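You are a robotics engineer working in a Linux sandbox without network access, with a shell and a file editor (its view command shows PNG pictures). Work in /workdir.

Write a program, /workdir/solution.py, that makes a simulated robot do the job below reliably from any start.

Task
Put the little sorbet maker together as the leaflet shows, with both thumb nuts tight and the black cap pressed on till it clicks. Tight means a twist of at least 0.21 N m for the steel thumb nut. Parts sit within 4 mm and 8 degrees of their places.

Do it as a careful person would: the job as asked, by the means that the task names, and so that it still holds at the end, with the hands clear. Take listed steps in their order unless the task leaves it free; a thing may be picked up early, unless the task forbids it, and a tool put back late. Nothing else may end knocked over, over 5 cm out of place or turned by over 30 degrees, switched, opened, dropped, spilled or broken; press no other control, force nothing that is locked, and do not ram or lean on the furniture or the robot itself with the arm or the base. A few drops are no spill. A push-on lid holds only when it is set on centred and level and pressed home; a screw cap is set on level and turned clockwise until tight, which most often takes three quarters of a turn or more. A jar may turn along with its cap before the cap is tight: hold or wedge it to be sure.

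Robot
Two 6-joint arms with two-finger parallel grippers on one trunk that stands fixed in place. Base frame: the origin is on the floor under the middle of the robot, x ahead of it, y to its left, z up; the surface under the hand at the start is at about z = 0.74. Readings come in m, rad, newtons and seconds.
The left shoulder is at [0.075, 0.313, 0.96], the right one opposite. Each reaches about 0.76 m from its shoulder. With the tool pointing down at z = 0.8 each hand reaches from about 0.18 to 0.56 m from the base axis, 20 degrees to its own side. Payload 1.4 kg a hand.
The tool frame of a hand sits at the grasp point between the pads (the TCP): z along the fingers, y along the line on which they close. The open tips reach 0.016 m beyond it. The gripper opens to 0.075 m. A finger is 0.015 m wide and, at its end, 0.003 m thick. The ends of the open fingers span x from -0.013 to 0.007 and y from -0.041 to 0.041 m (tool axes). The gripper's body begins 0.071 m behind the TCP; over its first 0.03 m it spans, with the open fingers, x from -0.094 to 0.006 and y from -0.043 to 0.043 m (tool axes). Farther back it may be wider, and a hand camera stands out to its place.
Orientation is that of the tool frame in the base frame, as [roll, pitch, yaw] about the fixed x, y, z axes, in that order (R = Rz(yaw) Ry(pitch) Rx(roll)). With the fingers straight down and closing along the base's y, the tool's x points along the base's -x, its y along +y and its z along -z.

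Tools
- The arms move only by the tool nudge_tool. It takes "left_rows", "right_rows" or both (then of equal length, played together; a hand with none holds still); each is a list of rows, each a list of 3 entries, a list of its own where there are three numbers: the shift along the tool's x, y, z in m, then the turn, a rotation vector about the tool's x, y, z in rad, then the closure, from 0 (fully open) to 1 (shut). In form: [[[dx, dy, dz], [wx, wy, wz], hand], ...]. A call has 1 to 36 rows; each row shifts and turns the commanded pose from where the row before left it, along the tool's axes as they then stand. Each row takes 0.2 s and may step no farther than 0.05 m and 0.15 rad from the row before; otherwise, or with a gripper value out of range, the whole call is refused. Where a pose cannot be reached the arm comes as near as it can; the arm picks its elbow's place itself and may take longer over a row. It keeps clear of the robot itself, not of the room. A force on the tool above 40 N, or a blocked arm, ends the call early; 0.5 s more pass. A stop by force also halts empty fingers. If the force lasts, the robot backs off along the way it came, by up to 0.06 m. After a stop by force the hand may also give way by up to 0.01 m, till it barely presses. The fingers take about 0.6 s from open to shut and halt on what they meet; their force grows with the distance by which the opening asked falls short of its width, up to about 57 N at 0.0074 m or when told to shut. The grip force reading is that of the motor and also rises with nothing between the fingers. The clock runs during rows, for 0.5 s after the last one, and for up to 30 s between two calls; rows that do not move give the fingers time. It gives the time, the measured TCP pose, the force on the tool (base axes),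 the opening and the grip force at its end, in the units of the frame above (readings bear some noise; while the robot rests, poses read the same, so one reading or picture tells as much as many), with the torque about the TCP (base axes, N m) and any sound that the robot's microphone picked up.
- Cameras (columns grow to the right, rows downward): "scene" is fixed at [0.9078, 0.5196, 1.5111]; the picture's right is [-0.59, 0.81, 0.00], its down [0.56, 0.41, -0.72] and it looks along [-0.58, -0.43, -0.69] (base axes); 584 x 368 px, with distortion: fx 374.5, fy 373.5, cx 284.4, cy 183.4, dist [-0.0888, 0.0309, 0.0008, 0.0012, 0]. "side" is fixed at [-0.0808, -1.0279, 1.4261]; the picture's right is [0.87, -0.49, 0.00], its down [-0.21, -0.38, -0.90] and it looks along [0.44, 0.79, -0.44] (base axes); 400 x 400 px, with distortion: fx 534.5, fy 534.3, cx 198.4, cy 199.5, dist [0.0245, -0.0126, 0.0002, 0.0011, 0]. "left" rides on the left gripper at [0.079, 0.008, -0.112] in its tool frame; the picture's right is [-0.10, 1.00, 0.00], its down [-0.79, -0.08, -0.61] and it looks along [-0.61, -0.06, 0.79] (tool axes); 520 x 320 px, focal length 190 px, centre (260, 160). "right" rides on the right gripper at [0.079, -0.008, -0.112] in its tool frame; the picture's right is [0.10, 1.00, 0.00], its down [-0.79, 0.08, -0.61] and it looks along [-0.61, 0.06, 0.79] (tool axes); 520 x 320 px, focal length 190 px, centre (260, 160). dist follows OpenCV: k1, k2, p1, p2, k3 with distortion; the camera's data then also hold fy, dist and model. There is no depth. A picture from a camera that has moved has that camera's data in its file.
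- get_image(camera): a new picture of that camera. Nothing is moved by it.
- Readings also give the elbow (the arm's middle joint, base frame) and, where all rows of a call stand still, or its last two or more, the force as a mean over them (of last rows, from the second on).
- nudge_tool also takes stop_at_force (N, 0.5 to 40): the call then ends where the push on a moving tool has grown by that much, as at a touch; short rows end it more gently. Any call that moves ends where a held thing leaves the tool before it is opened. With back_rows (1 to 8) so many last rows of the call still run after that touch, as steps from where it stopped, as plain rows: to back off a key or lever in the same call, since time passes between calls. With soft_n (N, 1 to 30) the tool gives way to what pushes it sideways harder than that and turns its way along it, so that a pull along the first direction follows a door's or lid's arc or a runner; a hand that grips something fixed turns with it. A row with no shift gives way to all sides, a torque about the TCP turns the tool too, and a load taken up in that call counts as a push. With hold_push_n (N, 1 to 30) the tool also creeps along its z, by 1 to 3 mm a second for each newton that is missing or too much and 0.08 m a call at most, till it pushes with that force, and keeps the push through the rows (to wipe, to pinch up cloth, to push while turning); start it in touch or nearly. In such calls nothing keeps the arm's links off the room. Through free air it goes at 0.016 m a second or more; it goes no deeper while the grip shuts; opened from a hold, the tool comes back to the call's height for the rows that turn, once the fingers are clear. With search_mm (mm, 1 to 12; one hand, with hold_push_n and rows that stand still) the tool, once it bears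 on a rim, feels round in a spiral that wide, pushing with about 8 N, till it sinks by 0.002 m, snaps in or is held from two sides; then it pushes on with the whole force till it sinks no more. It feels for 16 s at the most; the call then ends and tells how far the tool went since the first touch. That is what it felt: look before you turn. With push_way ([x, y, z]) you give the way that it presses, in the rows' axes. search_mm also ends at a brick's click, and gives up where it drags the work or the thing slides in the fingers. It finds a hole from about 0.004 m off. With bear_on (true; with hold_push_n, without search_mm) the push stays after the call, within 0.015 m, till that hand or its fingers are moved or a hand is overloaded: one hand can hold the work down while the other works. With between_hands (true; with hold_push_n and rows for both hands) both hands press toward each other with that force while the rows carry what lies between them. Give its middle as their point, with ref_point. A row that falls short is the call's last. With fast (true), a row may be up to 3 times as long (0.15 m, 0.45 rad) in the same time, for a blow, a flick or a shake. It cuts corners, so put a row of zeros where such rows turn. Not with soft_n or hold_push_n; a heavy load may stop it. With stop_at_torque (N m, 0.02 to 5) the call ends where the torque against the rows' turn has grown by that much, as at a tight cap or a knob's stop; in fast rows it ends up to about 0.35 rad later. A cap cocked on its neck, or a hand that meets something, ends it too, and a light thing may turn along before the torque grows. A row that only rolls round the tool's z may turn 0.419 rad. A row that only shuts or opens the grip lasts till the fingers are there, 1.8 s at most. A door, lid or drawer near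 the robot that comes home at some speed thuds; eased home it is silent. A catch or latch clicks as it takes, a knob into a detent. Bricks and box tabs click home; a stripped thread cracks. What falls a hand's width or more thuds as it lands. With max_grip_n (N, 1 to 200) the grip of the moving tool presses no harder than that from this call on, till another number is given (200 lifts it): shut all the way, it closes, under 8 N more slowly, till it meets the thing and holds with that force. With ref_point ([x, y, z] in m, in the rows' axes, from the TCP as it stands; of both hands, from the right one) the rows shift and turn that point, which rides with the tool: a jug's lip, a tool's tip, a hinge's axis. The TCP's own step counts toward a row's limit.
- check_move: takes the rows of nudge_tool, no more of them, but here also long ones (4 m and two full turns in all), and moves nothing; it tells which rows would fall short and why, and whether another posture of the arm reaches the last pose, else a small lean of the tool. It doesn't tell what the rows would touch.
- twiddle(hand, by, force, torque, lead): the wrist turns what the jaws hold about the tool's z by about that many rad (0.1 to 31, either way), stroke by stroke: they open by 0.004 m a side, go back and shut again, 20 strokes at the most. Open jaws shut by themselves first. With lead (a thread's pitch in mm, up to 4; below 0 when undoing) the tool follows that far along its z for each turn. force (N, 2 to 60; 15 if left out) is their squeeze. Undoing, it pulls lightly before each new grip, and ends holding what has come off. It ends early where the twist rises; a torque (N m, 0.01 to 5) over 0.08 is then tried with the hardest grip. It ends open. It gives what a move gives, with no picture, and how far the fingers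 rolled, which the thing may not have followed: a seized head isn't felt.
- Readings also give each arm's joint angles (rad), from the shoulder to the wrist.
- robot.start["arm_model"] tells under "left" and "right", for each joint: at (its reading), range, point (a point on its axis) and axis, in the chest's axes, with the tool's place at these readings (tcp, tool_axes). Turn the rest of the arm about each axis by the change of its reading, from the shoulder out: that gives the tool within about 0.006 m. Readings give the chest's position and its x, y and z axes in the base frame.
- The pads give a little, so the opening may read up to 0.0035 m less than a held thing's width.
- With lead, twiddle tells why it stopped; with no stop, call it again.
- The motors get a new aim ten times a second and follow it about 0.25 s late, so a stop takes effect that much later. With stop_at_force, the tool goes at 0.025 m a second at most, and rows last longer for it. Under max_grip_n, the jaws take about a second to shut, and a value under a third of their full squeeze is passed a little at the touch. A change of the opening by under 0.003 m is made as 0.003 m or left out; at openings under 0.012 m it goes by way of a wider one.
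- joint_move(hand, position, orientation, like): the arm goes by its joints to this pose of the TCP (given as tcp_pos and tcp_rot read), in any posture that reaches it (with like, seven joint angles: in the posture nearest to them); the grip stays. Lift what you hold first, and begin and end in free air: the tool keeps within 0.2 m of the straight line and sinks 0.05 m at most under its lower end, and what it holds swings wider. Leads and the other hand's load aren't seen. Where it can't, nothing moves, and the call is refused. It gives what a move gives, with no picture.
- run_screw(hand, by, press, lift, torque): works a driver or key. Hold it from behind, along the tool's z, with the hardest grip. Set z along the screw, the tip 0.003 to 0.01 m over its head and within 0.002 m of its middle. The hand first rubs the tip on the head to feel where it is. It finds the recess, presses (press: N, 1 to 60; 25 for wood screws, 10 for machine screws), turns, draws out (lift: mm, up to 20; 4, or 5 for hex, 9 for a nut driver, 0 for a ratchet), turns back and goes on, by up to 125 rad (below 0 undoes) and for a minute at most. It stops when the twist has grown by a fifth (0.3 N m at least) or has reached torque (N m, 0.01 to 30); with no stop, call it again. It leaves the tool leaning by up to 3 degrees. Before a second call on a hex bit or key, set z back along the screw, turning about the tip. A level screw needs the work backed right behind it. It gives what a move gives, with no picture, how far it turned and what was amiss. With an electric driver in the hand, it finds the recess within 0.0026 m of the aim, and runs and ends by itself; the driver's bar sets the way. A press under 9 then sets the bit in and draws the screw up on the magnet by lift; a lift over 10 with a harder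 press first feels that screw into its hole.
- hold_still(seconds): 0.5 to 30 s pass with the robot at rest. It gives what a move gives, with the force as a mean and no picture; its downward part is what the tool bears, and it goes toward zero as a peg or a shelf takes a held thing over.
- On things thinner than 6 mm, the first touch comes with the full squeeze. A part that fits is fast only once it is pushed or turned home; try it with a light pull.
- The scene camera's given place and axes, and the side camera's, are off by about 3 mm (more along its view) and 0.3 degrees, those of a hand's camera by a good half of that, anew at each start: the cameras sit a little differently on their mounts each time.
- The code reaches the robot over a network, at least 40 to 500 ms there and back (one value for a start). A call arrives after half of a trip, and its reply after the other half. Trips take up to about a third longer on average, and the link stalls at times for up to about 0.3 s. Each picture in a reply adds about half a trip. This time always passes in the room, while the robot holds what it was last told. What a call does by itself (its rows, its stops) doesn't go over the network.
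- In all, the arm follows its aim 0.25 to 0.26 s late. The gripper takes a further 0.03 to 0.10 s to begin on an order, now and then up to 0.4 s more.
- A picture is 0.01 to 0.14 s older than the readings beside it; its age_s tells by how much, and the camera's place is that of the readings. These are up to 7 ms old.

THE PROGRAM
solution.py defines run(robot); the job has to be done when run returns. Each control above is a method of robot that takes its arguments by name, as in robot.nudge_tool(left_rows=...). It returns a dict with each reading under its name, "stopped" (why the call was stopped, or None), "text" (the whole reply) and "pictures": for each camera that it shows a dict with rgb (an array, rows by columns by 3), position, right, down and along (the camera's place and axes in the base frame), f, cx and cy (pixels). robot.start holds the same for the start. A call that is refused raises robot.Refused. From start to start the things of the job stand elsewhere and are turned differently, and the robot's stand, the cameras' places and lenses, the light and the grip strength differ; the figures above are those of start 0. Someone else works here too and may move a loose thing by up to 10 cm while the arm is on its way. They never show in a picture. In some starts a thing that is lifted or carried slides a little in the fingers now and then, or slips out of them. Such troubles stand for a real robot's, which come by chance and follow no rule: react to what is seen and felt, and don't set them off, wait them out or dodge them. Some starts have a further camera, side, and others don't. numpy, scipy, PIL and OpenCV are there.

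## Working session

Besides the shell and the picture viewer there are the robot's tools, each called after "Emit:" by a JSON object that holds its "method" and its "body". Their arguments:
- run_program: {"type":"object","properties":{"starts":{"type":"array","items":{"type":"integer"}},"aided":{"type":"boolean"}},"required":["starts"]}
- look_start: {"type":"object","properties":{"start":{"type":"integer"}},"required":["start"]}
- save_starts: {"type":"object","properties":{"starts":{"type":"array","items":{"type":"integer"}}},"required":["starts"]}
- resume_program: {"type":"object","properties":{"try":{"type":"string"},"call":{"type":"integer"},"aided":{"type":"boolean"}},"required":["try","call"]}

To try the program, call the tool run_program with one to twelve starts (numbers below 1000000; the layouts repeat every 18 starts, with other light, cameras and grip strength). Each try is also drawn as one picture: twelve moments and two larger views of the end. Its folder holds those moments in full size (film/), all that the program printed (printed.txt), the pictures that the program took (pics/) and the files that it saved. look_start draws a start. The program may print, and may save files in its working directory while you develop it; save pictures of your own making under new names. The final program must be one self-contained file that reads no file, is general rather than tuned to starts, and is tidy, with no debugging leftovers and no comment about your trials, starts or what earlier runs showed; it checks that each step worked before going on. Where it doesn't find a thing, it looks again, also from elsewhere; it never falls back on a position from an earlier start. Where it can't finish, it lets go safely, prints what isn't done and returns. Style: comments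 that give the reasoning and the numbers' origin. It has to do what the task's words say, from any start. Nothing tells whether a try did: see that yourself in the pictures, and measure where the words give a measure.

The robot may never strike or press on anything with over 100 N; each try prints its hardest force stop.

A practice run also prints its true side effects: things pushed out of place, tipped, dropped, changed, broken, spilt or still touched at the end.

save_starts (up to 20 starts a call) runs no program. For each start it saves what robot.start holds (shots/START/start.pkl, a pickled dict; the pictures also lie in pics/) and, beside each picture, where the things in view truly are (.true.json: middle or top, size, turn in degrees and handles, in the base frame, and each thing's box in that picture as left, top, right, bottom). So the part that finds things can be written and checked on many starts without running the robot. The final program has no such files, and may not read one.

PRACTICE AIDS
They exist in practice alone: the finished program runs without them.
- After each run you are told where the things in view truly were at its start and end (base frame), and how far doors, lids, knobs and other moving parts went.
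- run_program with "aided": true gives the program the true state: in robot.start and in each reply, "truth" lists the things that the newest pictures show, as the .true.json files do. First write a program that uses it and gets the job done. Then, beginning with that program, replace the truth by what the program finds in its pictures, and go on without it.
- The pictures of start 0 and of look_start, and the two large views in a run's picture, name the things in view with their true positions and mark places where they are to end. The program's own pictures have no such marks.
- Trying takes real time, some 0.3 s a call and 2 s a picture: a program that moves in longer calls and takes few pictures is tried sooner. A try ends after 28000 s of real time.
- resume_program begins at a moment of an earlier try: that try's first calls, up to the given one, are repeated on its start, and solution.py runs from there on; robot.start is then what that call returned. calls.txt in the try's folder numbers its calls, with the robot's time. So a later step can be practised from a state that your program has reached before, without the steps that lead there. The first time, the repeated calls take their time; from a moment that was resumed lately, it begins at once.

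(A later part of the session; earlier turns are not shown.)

```bash
cd /workdir && W=190 ./L 037_start137 "checkpoint 6crank" 200 | head -230
```

```text
== checkpoint 6crank call 564 t 1542.7 real 3127
cap left 3.3 width 22.0 pitch 36 36 sweep 0 t 1542.7
   arrive [-1 0.3 -0.1 3.1 1.8 2.3] [0.6 -3.6 4.6 -1 3.4 -1.9] [0.7 -2.4 -0.2 -0.4 -3.5 0.1]
  at pick [2.1 -0.3 -0.4] [2.4 0.7 0.2 0.7 -9 3.6]
  closed [-0.7 3.6 0.1 -11.5 -3.6 -4.6] 0.0208 51.2
  lifted [2 0.9 1 -3.2 -1.5 3.5] 0.0208 [2.2 -0.4 -3.6]
  observer options 60 [-0.04 -0.67  0.89  0.58  0.94 -1.31] [-187.7 -347.4 60.8] 2.2
   arrive [-0.4 -0.7 -3.3 2.1 7.7 1.5] [-0.6 9.5 -6.3 4.8 -4.8 -2.7] [0.7 -1.2 -0.4 -0.5 -2.9 -0.7]
    trim [[-0.7 0.3]] [0.5]
    trim [[-0.5 0.9]] [3.3]
    trim [[0 0.9]] [3]
    trim [[-0.2 1.6]] [0.3]
    trim [[-0.3 1.1]] [5.4]
    trim [[-0.3 0]] [4.8]
  dip crank 30.0 [[0.8 -0.8 1.4]] [-0.8 2 1.3]
  rubbed [-1.1 0.3 -5.8 2 10.1 1.9]
  sink crank 30.0 -8.6
  seat [1.6 1.1 0.4 5.4 -4.2 -0.4] [4.3 -6.5 2.8]
  tug [-0 -4.3] 4.9
  seat [2.1 1.4 0.1 4.6 -10.8 0.4] [1.6 -4.4 3.9]
  adopt? [-1 -1.3 -0.6 -4.5 1.6 -3.7]
cap left 6.6 width 0.0 pitch 32 False sweep 0 t 1646.8
   arrive [0.2 0.1 -2.8 -0.4 6.4 4.3] [1.8 4.9 1.4 0 -3.4 -4.3] [0.5 -1.1 -1.5 -1.2 -2.2 -0.7]
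   arrive [1.3 0.7 -2.9 1.5 5 3.3] [3.6 6.6 -0.5 -1.2 -2.1 -0.5] [0.3 -1.6 -1.6 -1.2 -1.8 -0.3]
   arrive [0.2 -0.7 -1 3.2 2.2 0.6] [-1.3 8.2 -10.7 6.9 1.6 -1.5] [-0 -2.3 -1.6 -1.1 -1.6 -0.2]
  at pick [-0.9 0.5 0.2] [0.9 -0.5 -0.2 -1.3 -3 4]
  touch [0.2 0.7 1.2] 30.6
  press 4 [-3.1 0.2 -2.4 4.8 14.6 -2.8] [1.8 -2 3.1] [ 0.002  0.016  0.015  0.011 -0.011  0.001]
  press 8 [-4 -0.7 -3.8 2.3 20.4 -8] [-0.6 -0.3 6.7] [ 0.002  0.038  0.027  0.037 -0.019 -0.001]
  press 11 [-5.3 -0.6 -5.2 2.2 27.7 -10.5] [-0.8 -0.2 9.2] [ 0.002  0.061  0.036  0.062 -0.029 -0.002]
  press 15 [-8 -0.9 -6.7 3.4 40.4 -14.2] [1.7 -2.3 15.3] [ 0.002  0.081  0.052  0.077 -0.035 -0.001]
  press 19 [-9.5 -0.4 -8.2 9.2 48.9 -14] [-3.4 2.3 14.1] [ 0.004  0.099  0.071  0.092 -0.05   0.001]
  press 23 [-10.3 -0.8 -10.1 8.4 52.8 -13.8] [-1.1 -0.1 19.1] [ 0.004  0.121  0.08   0.119 -0.063  0.003]
  press 27 [-11.2 -0.8 -12.2 10.6 58.3 -13.5] [-0.4 -0.1 23.1] [ 0.004  0.141  0.092  0.143 -0.076  0.004]
  press 31 [-11.6 -1 -17.5 14.2 65.4 -15.1] [0.9 -0.3 26.8] [ 0.004  0.159  0.094  0.177 -0.088  0.004]
   >> 1694.2 stopped in row 1 (left hand): the arm was blocked (hand on something outside) ['stops so far: 1' 'stopped in row 1 (left hand): the arm was blocked (hand on something outside); 
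   >> 1695.1 None ['stops so far: 1'] ['stops so far']
  press 38 [-3.8 -1.4 -2 4.8 11.4 -5.5] [-1.4 1 0.3] [-0.001 -0.002  0.003 -0.004 -0.003 -0.002]
   >> 1696.9 None ['stops so far: 1'] ['stops so far']
Trouble: the cap has not clicked t 1696.9
   >> 1698.2 None ['stops so far: 1'] ['stops so far']
   >> 1699.2 None ['stops so far: 1'] ['stops so far']
   >> 1700.2 None ['stops so far: 1'] ['stops so far']
   >> 1706.4 None ['stops so far: 1'] ['stops so far']
   >> 1707.3 None ['stops so far: 1'] ['stops so far']
   >> 1716.2 None ['stops so far: 1'] ['stops so far']
   >> 1721.7 None ['stops so far: 1'] ['stops so far']
   >> 1727.1 None ['stops so far: 1'] ['stops so far']
  locate cap 0.02 [-3.6 4.4 -1.3 -6 -43.2 2.8] 2 0.7002003693394919
  adopt? [7.8 -1.9 -1.8 0 0 -0.9]
cap left 6.4 width 0.0 pitch 28 False sweep 0 t 1727.1
   >> 1734.6 None ['stops so far: 1'] ['stops so far']
   >> 1736.8 None ['stops so far: 1'] ['stops so far']
   >> 1737.8 None ['stops so far: 1'] ['stops so far']
   >> 1740.4 None ['stops so far: 1'] ['stops so far']
   arrive [0.4 -0.2 -2.2 2.8 8.6 -0.6] [1.5 12.2 -14.2 10.2 -3.9 0.8] [1.2 -1.3 -2 -0.2 -0.5 -0.9]
   >> 1743.2 None ['stops so far: 1'] ['stops so far']
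   arrive [-1 0.5 -2.4 2.1 8.5 1.9] [0.5 1.8 4.8 2.1 -3 -2.8] [1 -2.6 -0.6 -1.2 -0.1 -0.9]
   >> 1745.9 None ['stops so far: 1'] ['stops so far']
   arrive [-0 0.3 -1.8 4.6 8.6 1.4] [1.1 11.2 -13.9 12.6 -1.8 -0.9] [1 -2.7 -1.1 -1.4 0.2 -0.7]
   >> 1747.5 None ['stops so far: 1'] ['stops so far']
  at pick [0.1 0.2 1.2] [-0.1 -0.2 -1.2 4 6.6 0.8]
   >> 1749.0 None ['stops so far: 1'] ['stops so far']
  touch [-1.5 -0.1 -0.2] 30.8
   >> 1750.6 None ['stops so far: 1'] ['stops so far']
  press 4 [-1.8 1.9 -2 5.3 9.3 -1.2] [-7.8 7.4 -2.6] [-0.001  0.022  0.005  0.018 -0.006 -0.002]
   >> 1752.2 None ['stops so far: 1'] ['stops so far']
  press 8 [-2.4 1.3 -2.8 5.2 12.3 -1] [3 -3.5 8.4] [ 0.     0.042  0.02   0.04  -0.015 -0.   ]
   >> 1753.7 None ['stops so far: 1'] ['stops so far']
  press 12 [-4.4 1.8 -4.4 6.3 23.4 -2.5] [0 0.3 10.7] [-0.     0.063  0.034  0.056 -0.017  0.   ]
   >> 1755.3 None ['stops so far: 1'] ['stops so far']
  press 15 [-5.9 1.7 -5.9 9.3 32.6 -5.2] [-6.7 6 8.3] [-0.     0.081  0.052  0.073 -0.022 -0.001]
   >> 1756.9 None ['stops so far: 1'] ['stops so far']
  press 19 [-6.1 1.5 -7 9.3 33.6 -5.2] [0.9 -0.9 18.1] [ 0.     0.104  0.062  0.099 -0.032 -0.   ]
   >> 1758.5 None ['stops so far: 1'] ['stops so far']
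  press 23 [-6.7 1.7 -8.4 9.1 37.6 -5] [-1.7 0.1 19.5] [-0.     0.126  0.072  0.124 -0.039  0.001]
   >> 1760.1 None ['stops so far: 1'] ['stops so far']
  press 27 [-7.5 2.4 -11.3 14.7 45.9 -7.4] [-3.3 2.7 21] [-0.001  0.145  0.084  0.145 -0.046 -0.002]
   >> 1761.7 None ['stops so far: 1'] ['stops so far']
  press 31 [-8.5 1.3 -16 20.7 55 -7.8] [1.5 -1.2 27] [ 0.001  0.158  0.097  0.168 -0.055  0.001]
   >> 1763.0 stopped in row 1 (left hand): the arm was blocked (hand on something outside) ['stops so far: 2' 'stopped in row 1 (left hand): the arm was blocked (hand on something outside); 
   >> 1763.9 None ['stops so far: 2'] ['stops so far']
  press 38 [-1.2 1.6 -1.3 9.2 5.4 1.5] [-4.5 5 -3.6] [-0.    -0.    -0.002 -0.002 -0.004 -0.001]
   >> 1765.8 None ['stops so far: 2'] ['stops so far']
Trouble: the cap has not clicked t 1765.8
   >> 1767.1 None ['stops so far: 2'] ['stops so far']
   >> 1768.1 None ['stops so far: 2'] ['stops so far']
   >> 1769.0 None ['stops so far: 2'] ['stops so far']
   >> 1775.2 None ['stops so far: 2'] ['stops so far']
   >> 1776.2 None ['stops so far: 2'] ['stops so far']
   >> 1777.8 None ['stops so far: 2'] ['stops so far']
   >> 1778.7 None ['stops so far: 2'] ['stops so far']
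   >> 1785.9 None ['stops so far: 2'] ['stops so far']
   >> 1790.1 None ['stops so far: 2'] ['stops so far']
   >> 1794.3 None ['stops so far: 2'] ['stops so far']
  locate cap 0.02 [11.9 -1.6 -0.3 -45.5 -114.6 -5.9] 7 0.7708656993050774
  adopt? [-8.1 -2.1 -0.9 0 0 -6.8]
cap right 0.8 width 22.0 pitch 78 78 sweep 0 t 1794.3
   >> 1802.5 None ['stops so far: 2'] ['stops so far']
   >> 1803.4 None ['stops so far: 2'] ['stops so far']
   >> 1809.1 None ['stops so far: 2'] ['stops so far']
   >> 1812.3 None ['stops so far: 2'] ['stops so far']
   >> 1813.2 None ['stops so far: 2'] ['stops so far']
   >> 1815.8 None ['stops so far: 2'] ['stops so far']
   arrive [0 -0.7 -1 -2.7 -1.5 1] [-1.2 1 4.3 -6 1.4 -3.8] [-1.3 1.3 -2.1 -2.5 0.4 -2.6]
   >> 1817.8 None ['stops so far: 2'] ['stops so far']
  at pick [-0.4 0.2 0.2] [0.4 -0.2 -0.2 -3.8 -0 0]
   >> 1818.9 None ['stops so far: 2'] ['stops so far']
  closed [-0.1 -0.1 -0.4 0.3 -1.2 3] 0.0205 51.6
   >> 1821.1 None ['stops so far: 2'] ['stops so far']
  lifted [0.6 0.5 -1 0.6 -0.9 -2.4] 0.0205 [-0.3 0.2 -3.1]
   >> 1826.5 None ['stops so far: 2'] ['stops so far']
   >> 1829.6 None ['stops so far: 2'] ['stops so far']
   >> 1830.6 None ['stops so far: 2'] ['stops so far']
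  observer options 60 [-0.6  -0.11 -0.01  1.08 -0.22  0.95] [-135.8 214.7 190.1] 3.0
   >> 1839.3 None ['stops so far: 2'] ['stops so far']
Trouble: the pail is not where it was t 1839.3
   >> 1843.0 None ['stops so far: 2'] ['stops so far']
   >> 1845.3 None ['stops so far: 2'] ['stops so far']
   >> 1851.4 None ['stops so far: 2'] ['stops so far']
   >> 1852.3 None ['stops so far: 2'] ['stops so far']
   >> 1856.9 None ['stops so far: 2'] ['stops so far']
   >> 1857.9 None ['stops so far: 2'] ['stops so far']
   >> 1862.5 None ['stops so far: 2'] ['stops so far']
   >> 1867.2 None ['stops so far: 2'] ['stops so far']
   >> 1871.6 None ['stops so far: 2'] ['stops so far']
  locate pail 0.02 [0.1 -2.9 -1.6 8.3 4.7 -5.6] 0 0.424550996109962
   >> 1878.7 None ['stops so far: 2'] ['stops so far']
   >> 1879.6 None ['stops so far: 2'] ['stops so far']
   >> 1885.6 None ['stops so far: 2'] ['stops so far']
   >> 1891.2 None ['stops so far: 2'] ['stops so far']
   >> 1896.9 None ['stops so far: 2'] ['stops so far']
  locate pail 0.02 [-0.1 -3.4 -2.2 5.3 7.3 -15.8] 0 0.4376885135215758
   >> 1906.4 None ['stops so far: 2'] ['stops so far']
   >> 1907.3 None ['stops so far: 2'] ['stops so far']
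   >> 1911.5 None ['stops so far: 2'] ['stops so far']
   >> 1914.8 None ['stops so far: 2'] ['stops so far']
   >> 1915.7 None ['stops so far: 2'] ['stops so far']
  observer options 60 [-0.09  0.38  0.09  0.94 -0.75 -0.9 ] [-118.5 164 125.2] 2.6
   >> 1923.7 None ['stops so far: 2'] ['stops so far']
Trouble: the pail is not where it was t 1923.7
   >> 1925.9 None ['stops so far: 2'] ['stops so far']
   >> 1928.2 None ['stops so far: 2'] ['stops so far']
   >> 1933.4 None ['stops so far: 2'] ['stops so far']
   >> 1934.4 None ['stops so far: 2'] ['stops so far']
   >> 1939.6 None ['stops so far: 2'] ['stops so far']
   >> 1940.5 None ['stops so far: 2'] ['stops so far']
   >> 1947.1 None ['stops so far: 2'] ['stops so far']
   >> 1952.1 None ['stops so far: 2'] ['stops so far']
   >> 1959.6 None ['stops so far: 2'] ['stops so far']
  locate pail 0.02 [-0.3 -1.3 0.1 3.1 2.4 11] 0 0.424964963177004
   >> 1968.0 None ['stops so far: 2'] ['stops so far']
   >> 1968.9 None ['stops so far: 2'] ['stops so far']
   >> 1974.6 None ['stops so far: 2'] ['stops so far']
   >> 1980.0 None ['stops so far: 2'] ['stops so far']
   >> 1984.2 None ['stops so far: 2'] ['stops so far']
  locate pail 0.02 [-0.6 -1.6 -0.4 2 4.7 10.9] 0 0.45032145031507004
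   >> 1993.9 None ['stops so far: 2'] ['stops so far']
   >> 1994.9 None ['stops so far: 2'] ['stops so far']
   >> 1998.9 None ['stops so far: 2'] ['stops so far']
   >> 2002.1 None ['stops so far: 2'] ['stops so far']
   >> 2003.1 None ['stops so far: 2'] ['stops so far']
  observer options 60 [-0.26  0.46 -0.12  1.05 -0.45 -1.48] [-66.3 67.2 137.3] 1.5
   >> 2010.4 None ['stops so far: 2'] ['stops so far']
   >> 2015.7 None ['stops so far: 2'] ['stops so far']
   arrive [-0.4 -0.6 0.2 -0.6 -0.4 5.7] [-2.6 -1.1 -0.2 3.3 8 -3.2] [-1.5 0.6 -1.8 -1.8 2 -1.9]
    trim [[-0.7 1]] [4.2]
   >> 2020.4 None ['stops so far: 2'] ['stops so far']
    trim [[-0.1 -0.2]] [2.7]
   >> 2021.9 None ['stops so far: 2'] ['stops so far']
  dip crank 30.0 [[0.9 0.3 1.3]] [-3.5 -1.8 -0.6]
   >> 2029.9 None ['stops so far: 2'] ['stops so far']
   >> 2035.4 None ['stops so far: 2'] ['stops so far']
  rubbed [-0.5 1.3 -3.6 -1.7 7.9 3.4]
   >> 2036.6 None ['stops so far: 2'] ['stops so far']
  sink crank 30.0 -3.9
   >> 2037.5 None ['stops so far: 2'] ['stops so far']
  sink crank 30.0 -7.2
   >> 2038.5 None ['stops so far: 2'] ['stops so far']
  seat [2.1 1.3 1.5 8.1 -16.1 1.6] [0.1 -0.8 3.3]
   >> 2039.9 None ['stops so far: 2'] ['stops so far']
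   >> 2041.6 None ['stops so far: 2'] ['stops so far']
   >> 2042.8 None ['stops so far: 2'] ['stops so far']
  tug [5.2 0.8] 2.3
   >> 2043.9 None ['stops so far: 2'] ['stops so far']
  seat [1.4 1.6 1.6 9.2 -14.2 8.9] [2.5 0.6 1.7]
   >> 2045.3 None ['stops so far: 2'] ['stops so far']
   >> 2047.4 None ['stops so far: 2'] ['stops so far']
  adopt? [-0.8 -0.5 -0.2 -4.8 -3 -1.2]
cap left 6.6 width 0.0 pitch 32 False sweep 0 t 2047.4
   >> 2056.2 None ['stops so far: 2'] ['stops so far']
   >> 2057.2 None ['stops so far: 2'] ['stops so far']
   >> 2064.2 None ['stops so far: 2'] ['stops so far']
   >> 2067.4 None ['stops so far: 2'] ['stops so far']
   >> 2068.3 None ['stops so far: 2'] ['stops so far']
   >> 2070.9 None ['stops so far: 2'] ['stops so far']
   arrive [-0.1 0.1 -2.6 3.4 6.2 2.5] [0.3 6.1 -1.5 3.4 -0.7 -2.7] [1.7 -0.5 -2 -0.9 -0.5 0.2]
   >> 2073.7 None ['stops so far: 2'] ['stops so far']
   arrive [0.2 -0.3 -2.2 4.1 9.6 0.7] [1 14.8 -18.9 14.4 -3.2 -0.9] [1.7 -1.2 -1.8 -1.2 -0.4 0.4]
   >> 2076.4 None ['stops so far: 2'] ['stops so far']
```

```bash
cd /workdir && cat src/k_job.py
```

```text
# ----------------------------------------------------------------------------
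# The job.
# ----------------------------------------------------------------------------
def fmt(v, k=1e3): return np.round(np.asarray(v) * k, 1).tolist()  #dbg
def record(*args): pass  #dbg


class Step:
    """How a part goes in (lengths in mm).

    It comes to rest with its origin at x and height in the pail's frame, and has play there. On the way down it
    passes entries: what it meets, at which height of that, and the play there if it is so little that it needs care.
    """

    def __init__(self, text, shape, mass, height, play, entries, x=0, yaw=0.0):
        self.text, self.shape, self.mass, self.height, self.play = text, shape, mass, height * MM, play * MM
        self.entries = [(target, level * MM, room * MM) for target, level, room in entries]
        # It comes from 20 mm over its first entry, and over the pail's rim.
        self.top = (max(FLOOR[entries[0][0]] + entries[0][1], 145) + 20) * MM
        # All the right ways to sit; round parts and the nuts may come at any heading.
        self.keyed, self.pinned = shape in (DASHER, BRIDGE, CRANK), shape in (NUT, CAP)
        self.seats = upright(np.array([x, 0, height]) * MM, yaw) @ symmetries(PAIL if self.keyed else CAN)
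        # The points of the part that have to be in line, in its own frame.
        self.probes = np.array([[x, 0, 0] for x in ((-STUD_X, STUD_X) if shape is BRIDGE else (0,))]) * MM


# A nut drops till its foot is at THREAD and then sinks by PITCH a turn, down to the bridge (mm).
THREAD, PITCH, BRIDGE_TOP = 191.5, 1.25, 184
# The leaflet's order. The masses are from how far the arm sags, the plays from the shapes.
FLOOR = {PAIL: 0, CAN: 15, DASHER: 18.5, CRANK: BRIDGE_TOP}
STEPS = [Step("the can in the pail's ring", CAN, 0.28, FLOOR[CAN], 1.3, [(PAIL, 31, 1.3)]),
         Step("the dasher in the can", DASHER, 0.15, FLOOR[DASHER], 5, [(CAN, 135, 0)]),
         Step("the lid on the can", LID, 0.16, 144, 2.5,
              [(DASHER, 190, 0), (DASHER, 179, 0), (DASHER, 159, 0), (CAN, 136, 1.5)]),
         Step("the bridge on the studs", BRIDGE, 0.42, 172, 0.9,
              [(DASHER, 196, 0), (DASHER, 185, 0), (PAIL, STUD_TOP, 0.9), (DASHER, 165, 0)]),
         Step("the first nut tight", NUT, 0.05, THREAD, 0.2, [(PAIL, STUD_TOP, 0.6)], x=STUD_X),
         Step("the second nut tight", NUT, 0.05, THREAD, 0.2, [(PAIL, STUD_TOP, 0.6)], x=-STUD_X),
         Step("the crank on the shaft", CRANK, 0.1, BRIDGE_TOP, 2.5, [(DASHER, 196, 1.0), (DASHER, 185, 0)], yaw=90 * DEG),
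         Step("the cap pressed on", CAP, 0.01, 205, 2.5, [(CRANK, 30, 0.8)])]
HOVER = 4.5 * MM
HUB = 9 * MM        # the crank sags on its square, so only the middle of its hub tells where the shaft is


class Fitting:
    """A held part on its way to its seat."""

    def __init__(self, scene, move, step):
        self.scene, self.arm, self.step, self.pail = scene, move.arm, step, scene.part(PAIL)
        hand = inv(self.pail.pose) @ move.goal @ move.hand
        self.seat = min(step.seats, key=lambda seat: norm(difference(seat, hand @ self.arm.grip)))

    def at(self, shape, height):
        """The part's pose when its origin is at this height of the pail or of a thing in it."""
        target, pivot = self.scene.part(shape), HUB if shape is CRANK else height
        pose = self.pail.pose @ self.seat
        pose[:3, 3] = apply(target.pose, np.r_[self.seat[:2, 3], pivot]) + (height - pivot) * EZ
        if self.step.shape is CRANK:
            pose = pose @ spin(2, wrap(heading(target.pose) - heading(pose), 90 * DEG))
        return pose

    def hand(self, shape, height):
        return self.at(shape, height) @ inv(self.arm.grip)

    def above(self, shape, height):
        """How far the part's highest probe is above that."""
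        probes = self.step.probes
        return (apply(self.arm.pose @ self.arm.grip, probes) - apply(self.at(shape, height), probes))[:, 2].max()

    def trim(self, shape, height, tolerance):
        """Set the wrist so that the shoulder alone will lower the probes onto an entry.

        A joint that moves stops anywhere within some mrad, but one at rest stays put. So only the joints that
        have to are moved, again and again till the readings agree.
        """
        arm, probes = self.arm, self.step.probes
        joints, wanted = np.arange(3, 4 + len(probes)), apply(self.at(shape, height), probes)
        for _ in range(9):
            now = apply(arm.pose @ arm.grip, probes)
            J = np.array([jacobian(arm.frames, point)[:3] for point in now])
            over, lever = (now - wanted)[:, 2], J[:, 2, 1].mean()
            miss = (now - J[..., 1] * over.mean() / lever - wanted)[:, :2]
            print('    trim', fmt(miss), fmt(over))  #dbg
            levers = J[:, :2, joints].reshape(-1, len(joints))
            change = np.zeros(6)
            change[joints] = np.linalg.lstsq(levers, -miss.ravel(), rcond=None)[0]
            change[joints] *= np.abs(change[joints]) * np.abs(levers).max(0) > 0.4 * tolerance
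            if norm(miss).max() < tolerance or not change.any():
                return
            change = np.clip(change, -0.04, 0.04)
            run_up = np.sign(change) * np.maximum(np.abs(change), 0.016)
            # The part must not come to lie on the entry meanwhile.
            lowest = (over + J[:, 2] @ change).min()
            change[1] = (HOVER - lowest) / lever * (lowest < 0.002)
            arm.freeze()
            arm.run([arm.goal + change - run_up * share for share in (1, 1, 0.7, 0.4, 0.15, 0)])
            arm.bias += 0.2 * np.clip(arm.goal - arm.q, -0.01, 0.01) * (run_up != 0)

    def dip(self, shape, height):
        """Lower the part past an entry by the shoulder alone, which is about level with it; tells if it went in."""
        arm = self.arm
        arm.freeze()
        for drop in (self.above(shape, height) + 0.006, 0.004):
            turn = -drop / jacobian(arm.frames, (arm.pose @ arm.grip)[:3, 3])[2, 1]
            arm.run(np.linspace(arm.goal, arm.goal + turn * np.eye(6)[1], 5)[1:])
            print('  dip', shape.name, fmt(height), fmt(apply(arm.pose @ arm.grip, self.step.probes) - apply(self.at(shape, height), self.step.probes)), fmt(arm.force, 1))  #dbg
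            # Friction holds a free part back by up to 3 mm; one that is stuck stays about level with the entry.
            if not -0.004 < self.above(shape, height) < -0.001:
                break
        return self.above(shape, height) < -0.0035

    def sink(self, shape, height):
        """Lower the part straight past an entry; tells if it went in."""
        for depth in (0.006, 0.009):
            self.arm.run(self.arm.straight(self.hand(shape, height - depth), 0.004))
            print('  sink', shape.name, fmt(height), fmt(self.above(shape, height)))  #dbg
            if not -0.004 < self.above(shape, height) < -0.001:
                break
        return self.above(shape, height) < -0.0035

    def rub(self, shape, height):
        """Rub the part on an entry in a widening spiral, so that it drops in where it is nearly in line."""
        arm = self.arm
        # The arm gives 5 mm a newton sideways, so the part's own spiral is some millimetres narrower.
        rows = np.arange(1, 61)
        radius = np.interp(rows, [0, 6, 54, 60], [0, 0.002, 0.008, 0])
        # The crank also has to find the square of the shaft, which may have turned under the lid.
        twist = (0.4 * np.sin(0.21 * rows) if self.step.shape is CRANK else 0.02 * np.sin(0.47 * rows)) * np.minimum(radius / 0.004, 1)
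        # Circling rolls the dasher round in the bridge, so the second half goes the other way.
        angle = 0.8 * np.abs(rows - 34)
        circles = shift(radius[:, None] * np.c_[np.cos(angle), np.sin(angle), 0 * rows])
        path = arm.within_reach(circles @ self.at(shape, height) @ spin(2, twist) @ inv(arm.grip), arm.play)
        arm.run(path, np.outer(ramp(len(path), 3) * 2.5, -EZ))
        print('  rubbed', fmt(difference(arm.pose @ arm.grip, self.at(shape, height))))  #dbg

    def feel_for(self, shape, height):
        self.rub(shape, height)
        return self.sink(shape, height)

    def lower(self):
        """Lower the part, which is past all entries, onto its seat; tells if it got there."""
        height = self.step.height
        self.arm.run(self.arm.straight(self.hand(PAIL, height - 0.003), 0.004))
        print('  seat', fmt(difference(self.arm.pose @ self.arm.grip, self.at(PAIL, height))), fmt(self.arm.force, 1))  #dbg
        # The hand's readings may be off by up to 5 mm; a part that is farther from its seat has gone down beside it.
        beside = norm(difference(self.arm.pose @ self.arm.grip, self.at(PAIL, height))[:2]) > self.step.play + 0.006
        return self.above(PAIL, height) < 0.0035 and not beside

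    def on_pin(self):
        """Whether a nut or the cap is on its pin.

        The fingers hide too much of it to tell that by its height. But off the pin it follows a tug of 9 mm to
        either side more than half of the way, and on it only by its play.
        """
        arm, places = self.arm, []
        self.lower()
        arm.freeze()
        T = shift(0, 0, 2.5 * MM) @ arm.target
        for side in (1, -1):
            arm.run(arm.straight(T @ shift(0, 0.009 * side, 0), 0.004))
            places.append((inv(T) @ arm.pose @ arm.grip)[1, 3])
        arm.run(arm.straight(T, 0.004))
        print('  tug', fmt(places), fmt(self.above(PAIL, self.step.height)))  #dbg
        return places[0] - places[1] < 0.0045 + self.step.play


class Strokes:
    """A hand round a nut on its stud. Angles count clockwise from the start of the hand's sweep."""
    GRIP = 32       # N; the fingers then slip round the nut at about 0.5 N m, before the pail would turn

    def __init__(self, move, doubt):
        self.move, self.arm, self.nut = move, move.arm, move.body
        self.doubt = doubt              # by how many turns the nut may be nearer to the bridge than counted
        self.hold = shift(-self.nut.position) @ self.nut.pose @ move.hand
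        self.flats = move.sweep / 2 + np.arctan2(move.hand[1, 1], move.hand[0, 1])    # where the pads lie on flats
        self.offset = np.zeros(3)       # makes up for where the hand comes to rest between strokes
        self.loose = [0.1]              # torque readings while the nut runs freely; they are mostly the joints' friction

    @property
    def angle(self):
        return self.move.sweep / 2 - heading(self.arm.pose @ inv(self.hold))

    @property
    def to_go(self):
        """How many turns the nut is still above the bridge."""
        return (self.nut.expected[2, 3] / MM - BRIDGE_TOP) / PITCH

    def hand(self, angle):
        return shift(self.nut.position + self.offset) @ spin(2, self.move.sweep / 2 - angle) @ self.hold

    def arc(self, end, pace):
        """The joint path round the nut; each gear takes up its play in the direction in which it is going."""
        hands = self.hand(np.linspace(self.angle, end, 2 + int(abs(end - self.angle) / pace)))
        return self.arm.within_reach(hands, np.clip(np.gradient(self.arm.solve(hands), axis=0) / 0.002, -1, 1))

    def count(self, turned):
        change = upright([0, 0, -PITCH * MM * min(turned / (2 * np.pi), self.to_go)], -turned)
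        self.flats, self.nut.pose, self.nut.expected = self.flats + turned, self.nut.pose @ change, self.nut.expected @ change

    def regrip(self):
        """Open the fingers, turn back and close them on the first flats; a loose nut lines up with them."""
        arm, first = self.arm, max((self.flats + 20 * DEG) % FLAT - 20 * DEG, 0)
        for start in np.minimum((first + np.array([0, 45, 30, 15]) * DEG) % FLAT, self.move.sweep):
            back = self.arc(start, 0.14)
            stopped = arm.play_rows(arm.finger_rows(self.move.opening) + arm.rows([*back, back[-1]]) + arm.finger_rows(0),
                                    max_grip_n=self.GRIP)
            miss = difference(self.hand(start), arm.pose)[:3] - self.offset
            print('   regrip', round(start / DEG), round(self.angle / DEG), fmt(miss), fmt(self.offset), arm.opening)  #dbg
            if stopped or not 0.022 < arm.opening < 0.031:
                self.nut.lost = True
                raise Trouble(f"the fingers closed to {arm.opening / MM:.0f} mm on a nut")
            # Along the closing line it is the nut that centres the hand.
            self.offset = np.clip(self.offset + 0.5 * (miss - miss @ arm.pose[:3, 1] * arm.pose[:3, 1]), -0.005, 0.005)
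            if arm.opening < ON_FLATS:
                self.count(wrap(self.angle - self.flats, FLAT))
                return

    def turn(self, end):
        """Turn the nut on to this angle; tells if it is then tight. In its first turn it is pressed on with 2 N."""
        arm, path, start, opening = self.arm, self.arc(end, 0.11), self.angle, self.arm.opening
        first = self.to_go > (THREAD - BRIDGE_TOP) / PITCH - 0.9
        stopped = arm.follow(path, np.outer(ramp(len(path), 2) * 2 * first, -EZ))
        self.count(self.angle - start)
        print('   turn', round(start / DEG), round(self.angle / DEG), 'to go %.2f' % self.to_go, 'off', fmt(difference(arm.pose, self.hand(self.angle))[:3] + self.offset), 'tq', fmt(arm.torque), 'open', arm.opening, arm.reply[arm.side + '_grasp_force'])  #dbg
        if stopped or arm.opening < 0.022:
            raise Trouble(f"the hand has come off a nut ({stopped})")
        # The torque reads true only at rest, and scatters by 0.05 N m even then; so it has to show well over the
        # 0.21 N m that is asked. A nut that prises the fingers apart has twice that.
        twist, prised = arm.torque[2] - np.median(self.loose), arm.opening > opening + 0.8 * MM
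        if prised:
            self.doubt = np.inf
        elif twist < 0.15:
            self.loose.append(arm.torque[2])
        return twist > (0.2 if prised else 0.32)

    def run(self):
        """Run the nut down its 6 turns in whole strokes; where it may be about to seat, go on by 10 degrees at a time."""
        end = stroke_within(self.move.sweep)
        for _ in range(int((self.to_go + 3) * 2 * np.pi / end) + 3):
            self.regrip()
            stops = np.arange(end, self.angle + 4 * DEG, -10 * DEG)[::-1]
            free = (stops < self.angle + (self.to_go - self.doubt) * 2 * np.pi).sum()
            if any(self.turn(stop) for stop in stops[max(free - 1, 0):]):
                return
        raise Trouble("a nut does not get tight")


def overturned(body):
    """Whether a part lies so that no single move of the hand can stand it up."""
    return tilt(body.pose) > (60 if body.shape is BRIDGE else 120) * DEG


class Job(Scene):
    def __init__(self, robot):
        super().__init__(robot)
        self.seated = {}    # for each step, the part that is in its place
        self.begun = set()  # the steps whose nut has been turned
        self.taken = None   # how the part lay that was taken last
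< truncated lines 260-487 >
...y:
            if fitting.step.entries[0][:2] == (shape, height):
                self.arrive(arm, fitting.hand(shape, height + HOVER), 0.012 * EZ)
            return fitting.sink(shape, height) or fitting.feel_for(shape, height)
        for _ in range(2):
            self.arrive(arm, fitting.hand(shape, height + HOVER), 0.012 * EZ)
            self.measure_held(arm)
            fitting.trim(shape, height, 0.5 * play)
            went_in = fitting.dip(shape, height) or fitting.feel_for(shape, height)
            if fitting.on_pin() if fitting.step.pinned else went_in:
                return True
        return False

    def seat(self, fitting):
        """Bring the held part through all entries onto its seat; tells if that worked."""
        if not all(self.enter(fitting, *entry) for entry in fitting.step.entries):
            return False
        if fitting.lower() or fitting.step.pinned:
            return True
        # It may only seem to be high, having slid in the fingers; or it may need a wiggle.
        self.measure_held(fitting.arm)
        if fitting.above(PAIL, fitting.step.height) > 0.0035:
            fitting.rub(PAIL, fitting.step.height)
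        return fitting.lower()

    def place(self, move, step):
        """Carry the held part over its place, lower it into it, let go and check it."""
        arm, fitting = move.arm, Fitting(self, move, step)
        self.park(self.other(arm))
        self.approach(arm, arm.reach(fitting.hand(PAIL, step.top)), fitting.pail)
        self.go(arm, arm.reach(fitting.hand(PAIL, step.top)))
        arm.resync()
        for _ in range(2):
            self.bring_observer(fitting)
            self.measure_held(arm)
            if self.seat(fitting):
                return self.check_seat(fitting, self.release(arm, move.width + SLACK))
            self.lift(arm, fitting.hand(PAIL, step.top))
        raise Trouble(f"the {step.shape.name} does not go in")

    def screw(self, step):
        """Run a nut down its stud and tighten it."""
        nut = self.seated[step]
        move = plan_strokes(self.arms, self.full_room, nut, nut.base.pose @ shift(*nut.expected[:2, 3], BRIDGE_TOP * MM))
        if not move.arm:
            raise DeadEnd("neither hand can turn a nut")
        self.reach_for(move)
        # After a trouble the count may rest on the nut's height in pictures, which is up to 3 turns off.
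        arm, strokes = move.arm, Strokes(move, 3 if step in self.begun else 0.15)
        self.begun.add(step)
        strokes.run()
        arm.freeze()
        arm.play_rows(arm.rows([arm.goal] * 2) + arm.finger_rows(move.opening))
        arm.run(strokes.arc(move.sweep / 2, 0.14))
        arm.withdraw(hover_height(nut, arm.target) * EZ)
        if strokes.to_go > 2.5:
            nut.lost = True
            raise Trouble("a nut is tight before it is down")
        nut.expected[2, 3] = BRIDGE_TOP * MM

    def snapped(self):
        return any(word in sound for arm in self.arms for sound in arm.sounds for word in ("snap", "click"))

    def press(self, cap):
        """Push the cap down with shut fingers, harder and harder, till it snaps on."""
        move = plan_press(self.arms, self.full_room, cap)
        if not move.arm:
            raise DeadEnd("neither hand can press on the cap")
        self.reach_for(move)
        arm, force, stopped = move.arm, 0, None
        arm.run(arm.straight(shift(0, 0, -0.006) @ arm.target, 0.002))
        arm.freeze()
        arm.load, touch = np.r_[fingertip(arm.pose), 0], arm.pose
        print('  touch', fmt(apply(arm.pose, arm.load[:3]) - apply(cap.pose, CAP.high * EZ)), round(move.force, 1))  #dbg
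        # The force grows slowly to what the arm can keep up; a stiffer cap then gets one short shove.
        for forces in [*np.linspace(0, move.force, 33)[1:].reshape(8, 4), [min(1.25 * move.force, HARDEST_PRESS)]]:
            # The arm's flex shifts the readings by 0.45 mm a newton; more than that is a slip.
            if stopped or self.snapped() or norm(difference(arm.pose, touch)[:3]) > (6 + 0.5 * force) * MM:
                break
            stopped, force = arm.follow([arm.goal] * len(forces), np.outer(forces, -EZ)), forces[-1]
            print('  press', round(force), fmt(difference(arm.pose, touch)), fmt(arm.force, 1), (inverse(arm.side, arm.aim) - arm.q).round(3))  #dbg
        if not stopped:
            arm.run([arm.goal] * 6, np.outer(force * np.linspace(0.8, 0, 6), -EZ))
        arm.withdraw(LIFT * EZ)
        if not self.snapped():
            cap.lost = True
            raise Trouble("the cap has not clicked")

    def square_up(self):
        """Tells if the crank is still square to the bridge after the work on the cap; if not, turns it back."""
        pail, crank = self.part(PAIL), self.part(CRANK)
        arm = min(self.arms, key=lambda arm: norm(arm.pose[:3, 3] - crank.position))
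        self.park(self.other(arm))
        views = self.lookouts(arm, apply(crank.pose, CRANK.middle), self.room(arm), 40)
        for view in best_views(views, crank, self.but(crank), 1):
            self.travel(arm, view.q)
        views = [self.look(arm)]
        self.sighted(views, pail)

        def turned(angle):
            return shift(crank.position) @ spin(2, angle) @ shift(-crank.position) @ crank.pose

        crank.pose, _ = search(views, CRANK, turned(np.arange(-30, 31, 1.5) * DEG), grid([0.002, 0.002, 0], MM), self.but(crank))
        self.sighted(views, crank)
        crank.expected, off = inv(pail.pose) @ crank.pose, wrap(heading(crank.pose) - heading(pail.pose), 90 * DEG)
        print('  crank off', round(off / DEG, 1))  #dbg
        # At 4 degrees the crank's middle is half of the allowed 4 mm off.
        if abs(off) < 4 * DEG:
            return True
        knob = [pinch for pinch in holds(CRANK) if pinch[0] == 22 * MM]
        move = plan_move(self.arms, self.full_room, crank, knob, LIFT, turned(np.array([-off])), LIFT, 0.0)
        if not move.arm:
            raise DeadEnd("neither hand can turn the crank square")
        self.reach_for(move)
        arm = move.arm
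        arm.play_rows(arm.finger_rows(0), max_grip_n=10)
        arm.run(arm.within_reach(turned(np.linspace(0, -off, 6)) @ move.hand, arm.play))
        arm.freeze()
        arm.play_rows(arm.rows([arm.goal]) + arm.finger_rows(move.opening))
        arm.withdraw(hover_height(crank, arm.target) * EZ)
        return False

    # ---- Choosing what to do next ----
    def lift_for(self, body, step):
        """How far a part has to be lifted; one that has caught in the pail must go back past all entries."""
        x, y, z = apply(inv(self.part(PAIL).pose), body.position)
        return max(LIFT, step.top - z) if np.hypot(x, y) < 0.075 or z > 0.1 else LIFT

    def move_to(self, body, step, goals, leeway, rise=LIFT):
        return plan_move(self.arms, self.full_room, body, holds(body.shape), self.lift_for(body, step), goals, rise, leeway)

    def spots(self, body, lean, count):
        return itertools.islice(free_spots(body.shape, lean, self.part(BENCH), self.but(body)), count)

    def stops(self, body, last):
        """Lists of poses in which to set a part down on its way: standing, or still lying but turned."""
        if last:
            yield from self.spots(body, standing(body.shape), 14)
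        if tilt(body.pose) > 10 * DEG:
            # The hand can stand a part up if that tips its top away from the shoulder.
            for poses in self.spots(body, body.pose, 14):
                shoulder = min(SHOULDER.values(), key=lambda shoulder: norm(shoulder - poses[0, :3, 3]))
                toward = unit(poses[:, :2, 2]) @ unit((shoulder - poses[0, :3, 3])[:2]) > np.cos(20 * DEG)
                if toward.any():
                    yield poses[toward]

    def tip_over(self, body, step):
        """A move that tips a part so far that it falls on its next side; failing that, one to a handier spot."""
        # Over the table the hand can tip by 90 degrees at most; a nut falls from 63 degrees on, the others sooner.
        leans = body.pose @ spin(0, np.array([80, 72, 0] if step.pinned else [50, -50, 35, -35, 0]) * DEG)
        moves = (self.move_to(body, step, poses, 3 * MM) for lean in leans for poses in self.spots(body, lean, 4))
        return next((move for move in moves if move.arm), Move())

    def first_move(self, body, step, detours, leeway=0.0):
        """The first move of the best way to the seat with so many stops on the table."""
        if overturned(body):
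            return self.tip_over(body, step) if detours == 2 else Move()
        if not detours:
            return self.move_to(body, step, self.part(PAIL).pose @ step.seats, leeway, step.top - step.height)
        best, start, turns = Move(), body.pose, symmetries(body.shape)
        for poses in self.stops(body, last=detours == 1):
            while len(poses) and (move := self.move_to(body, step, poses, leeway)).arm:
                body.pose = move.goal
                cost, body.pose = move.cost + self.first_move(body, step, detours - 1).cost, start
                if cost < best.cost:
                    best = dataclasses.replace(move, cost=cost)
                # Next, the headings that differ from this one by 30 degrees or more.
                poses = poses[(poses[:, :3, 0] @ (move.goal @ turns)[:, :3, 0].T).max(1) < np.cos(20 * DEG)]
            if best.arm:
                break
        return best

    def move_held(self, arm, goals, rise):
        """The best move to one of the goals with the hold that the arm has."""
        opening, hand = arm.opening + SLACK, inv(arm.grip)
        costs = setting_costs(self.full_room(arm, opening, [arm.held]), hand[None], goals, rise)[0]
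        return Move(costs.min(), arm, arm.held, arm.opening, opening, hand, goals[costs.argmin()]) if costs.min() < np.inf else Move()

    def move_aside(self, arm):
        """A move that puts the held part on the table: standing, or else as it lay before, or else as it hangs."""
        leans = standing(arm.held.shape), self.taken, arm.pose @ arm.grip
        moves = (self.move_held(arm, poses, LIFT) for lean in leans for poses in self.spots(arm.held, lean, 30))
        return next((move for move in moves if move.arm), Move())

    def find_lost(self, step):
        """Look for the lost things that are in the way or are needed now; returns the parts at hand for the step."""
        if step in self.seated and self.seated[step].lost:
            body = self.seated.pop(step)
            self.assembled.remove(body)
            body.base = None
        bodies = [body for body in self.things if body.shape is step.shape and body not in self.assembled]
        for body in self.things:
            if body.lost and (body.shape in TALL or body in bodies and step not in self.seated):
                self.locate(body)
        return bodies

    def advance(self, step, keep_hold):
        """Make one move toward the end of a step; tells if that is reached."""
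        bodies = self.find_lost(step)
        for arm in self.arms:
            if arm.held:
                onward = self.move_held(arm, self.part(PAIL).pose @ step.seats, step.top - step.height)
                aside = Move() if keep_hold and onward.arm else self.move_aside(arm)
                if not (aside.arm or onward.arm):
                    raise DeadEnd(f"there is no room to set the {step.shape.name} down")
                self.set_down(aside) if aside.arm else self.place(onward, step)
                return False
        if step in self.seated or any(self.adopt(body, step) for body in bodies):
            if step.shape is NUT:
                self.screw(step)
            if step.shape is CAP and not self.snapped():
                self.press(self.seated[step])
            return step.shape is not CAP or self.square_up()
        # The part goes straight to its seat if it can, else by way of the table; a tight squeeze comes last.
        for leeway, detours in itertools.product((0, 3 * MM), range(3)):
            move = min((self.first_move(body, step, detours, leeway) for body in bodies), key=lambda move: move.cost)
            if move.arm:
                break
        else:
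            raise DeadEnd(f"no way was found to take the {step.shape.name}")
        self.take(move, step)
        self.set_down(move) if detours else self.place(move, step)
        return False

    def back_off(self):
        """After a trouble: open empty fingers, and raise the hands straight up out of the work."""
        for arm in self.arms:
            if arm.held and arm.opening < EMPTY:
                arm.held.pose = arm.pose @ arm.grip
                arm.held.lost, arm.held, arm.load = True, None, NO_LOAD
            arm.freeze()
            if not arm.held and arm.closure > 0.9:
                arm.play_rows(arm.rows([arm.goal]) + arm.finger_rows(arm.opening + SLACK))
            room = self.room(arm)
            lowest = apply(arm.pose, room.hand[:, :3])[:, 2].min()
            path = arm.solve(line(arm.target, shift(0, 0, max(self.ceiling() + 0.01 - lowest, 0)) @ arm.target), arm.play)
            arm.follow(list(itertools.takewhile(lambda q: joint_room(q) > 0.02 and room.gap(q)[0] > -0.01, path)))

    def do(self, step):
        """Work at a step till it is done; after a trouble, go on from how things then are."""
        keep_hold, reason = False, f"the {step.shape.name} cannot be held right"
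        for arm in self.arms:
            arm.sounds.clear()
        for _ in range(14):
            try:
                if self.advance(step, keep_hold):
                    return
            except Trouble as trouble:
                print("Trouble:", trouble, 't', max(a.reply['t'] for a in self.arms))  #dbg
                # If only the pail has moved, the hold on the part is as good as before.
                reason, keep_hold = trouble, self.part(PAIL).lost
                self.back_off()
        raise DeadEnd(reason)

    def finish(self):
        """Leave the work with the hands empty and clear of it."""
        for arm in sorted(self.arms, key=lambda arm: arm.held is None):
            with contextlib.suppress(Trouble, self.robot.Refused):
                if arm.held and (move := self.move_aside(arm)).arm:
                    self.set_down(move)
            with contextlib.suppress(Trouble, self.robot.Refused):
                self.park(arm)


def run(robot):
    robot = Recorder(robot)  #dbg
    job, undone = Job(robot), list(STEPS)
    try:
        job.survey()
        checkpoint(job, 'survey')  #dbg
        while undone:
            job.do(undone[0])
            checkpoint(job, f'{8 - len(undone)}{undone[0].shape.name}')  #dbg
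            undone.pop(0)
    except (Trouble, DeadEnd, robot.Refused) as reason:
        print(f"Stopped, as {reason}. Not done: {'; '.join(step.text for step in undone)}.")
    except Exception: print(_tb.format_exc())  #dbg
    if job.things:
        job.finish()
    final(job)  #dbg
```

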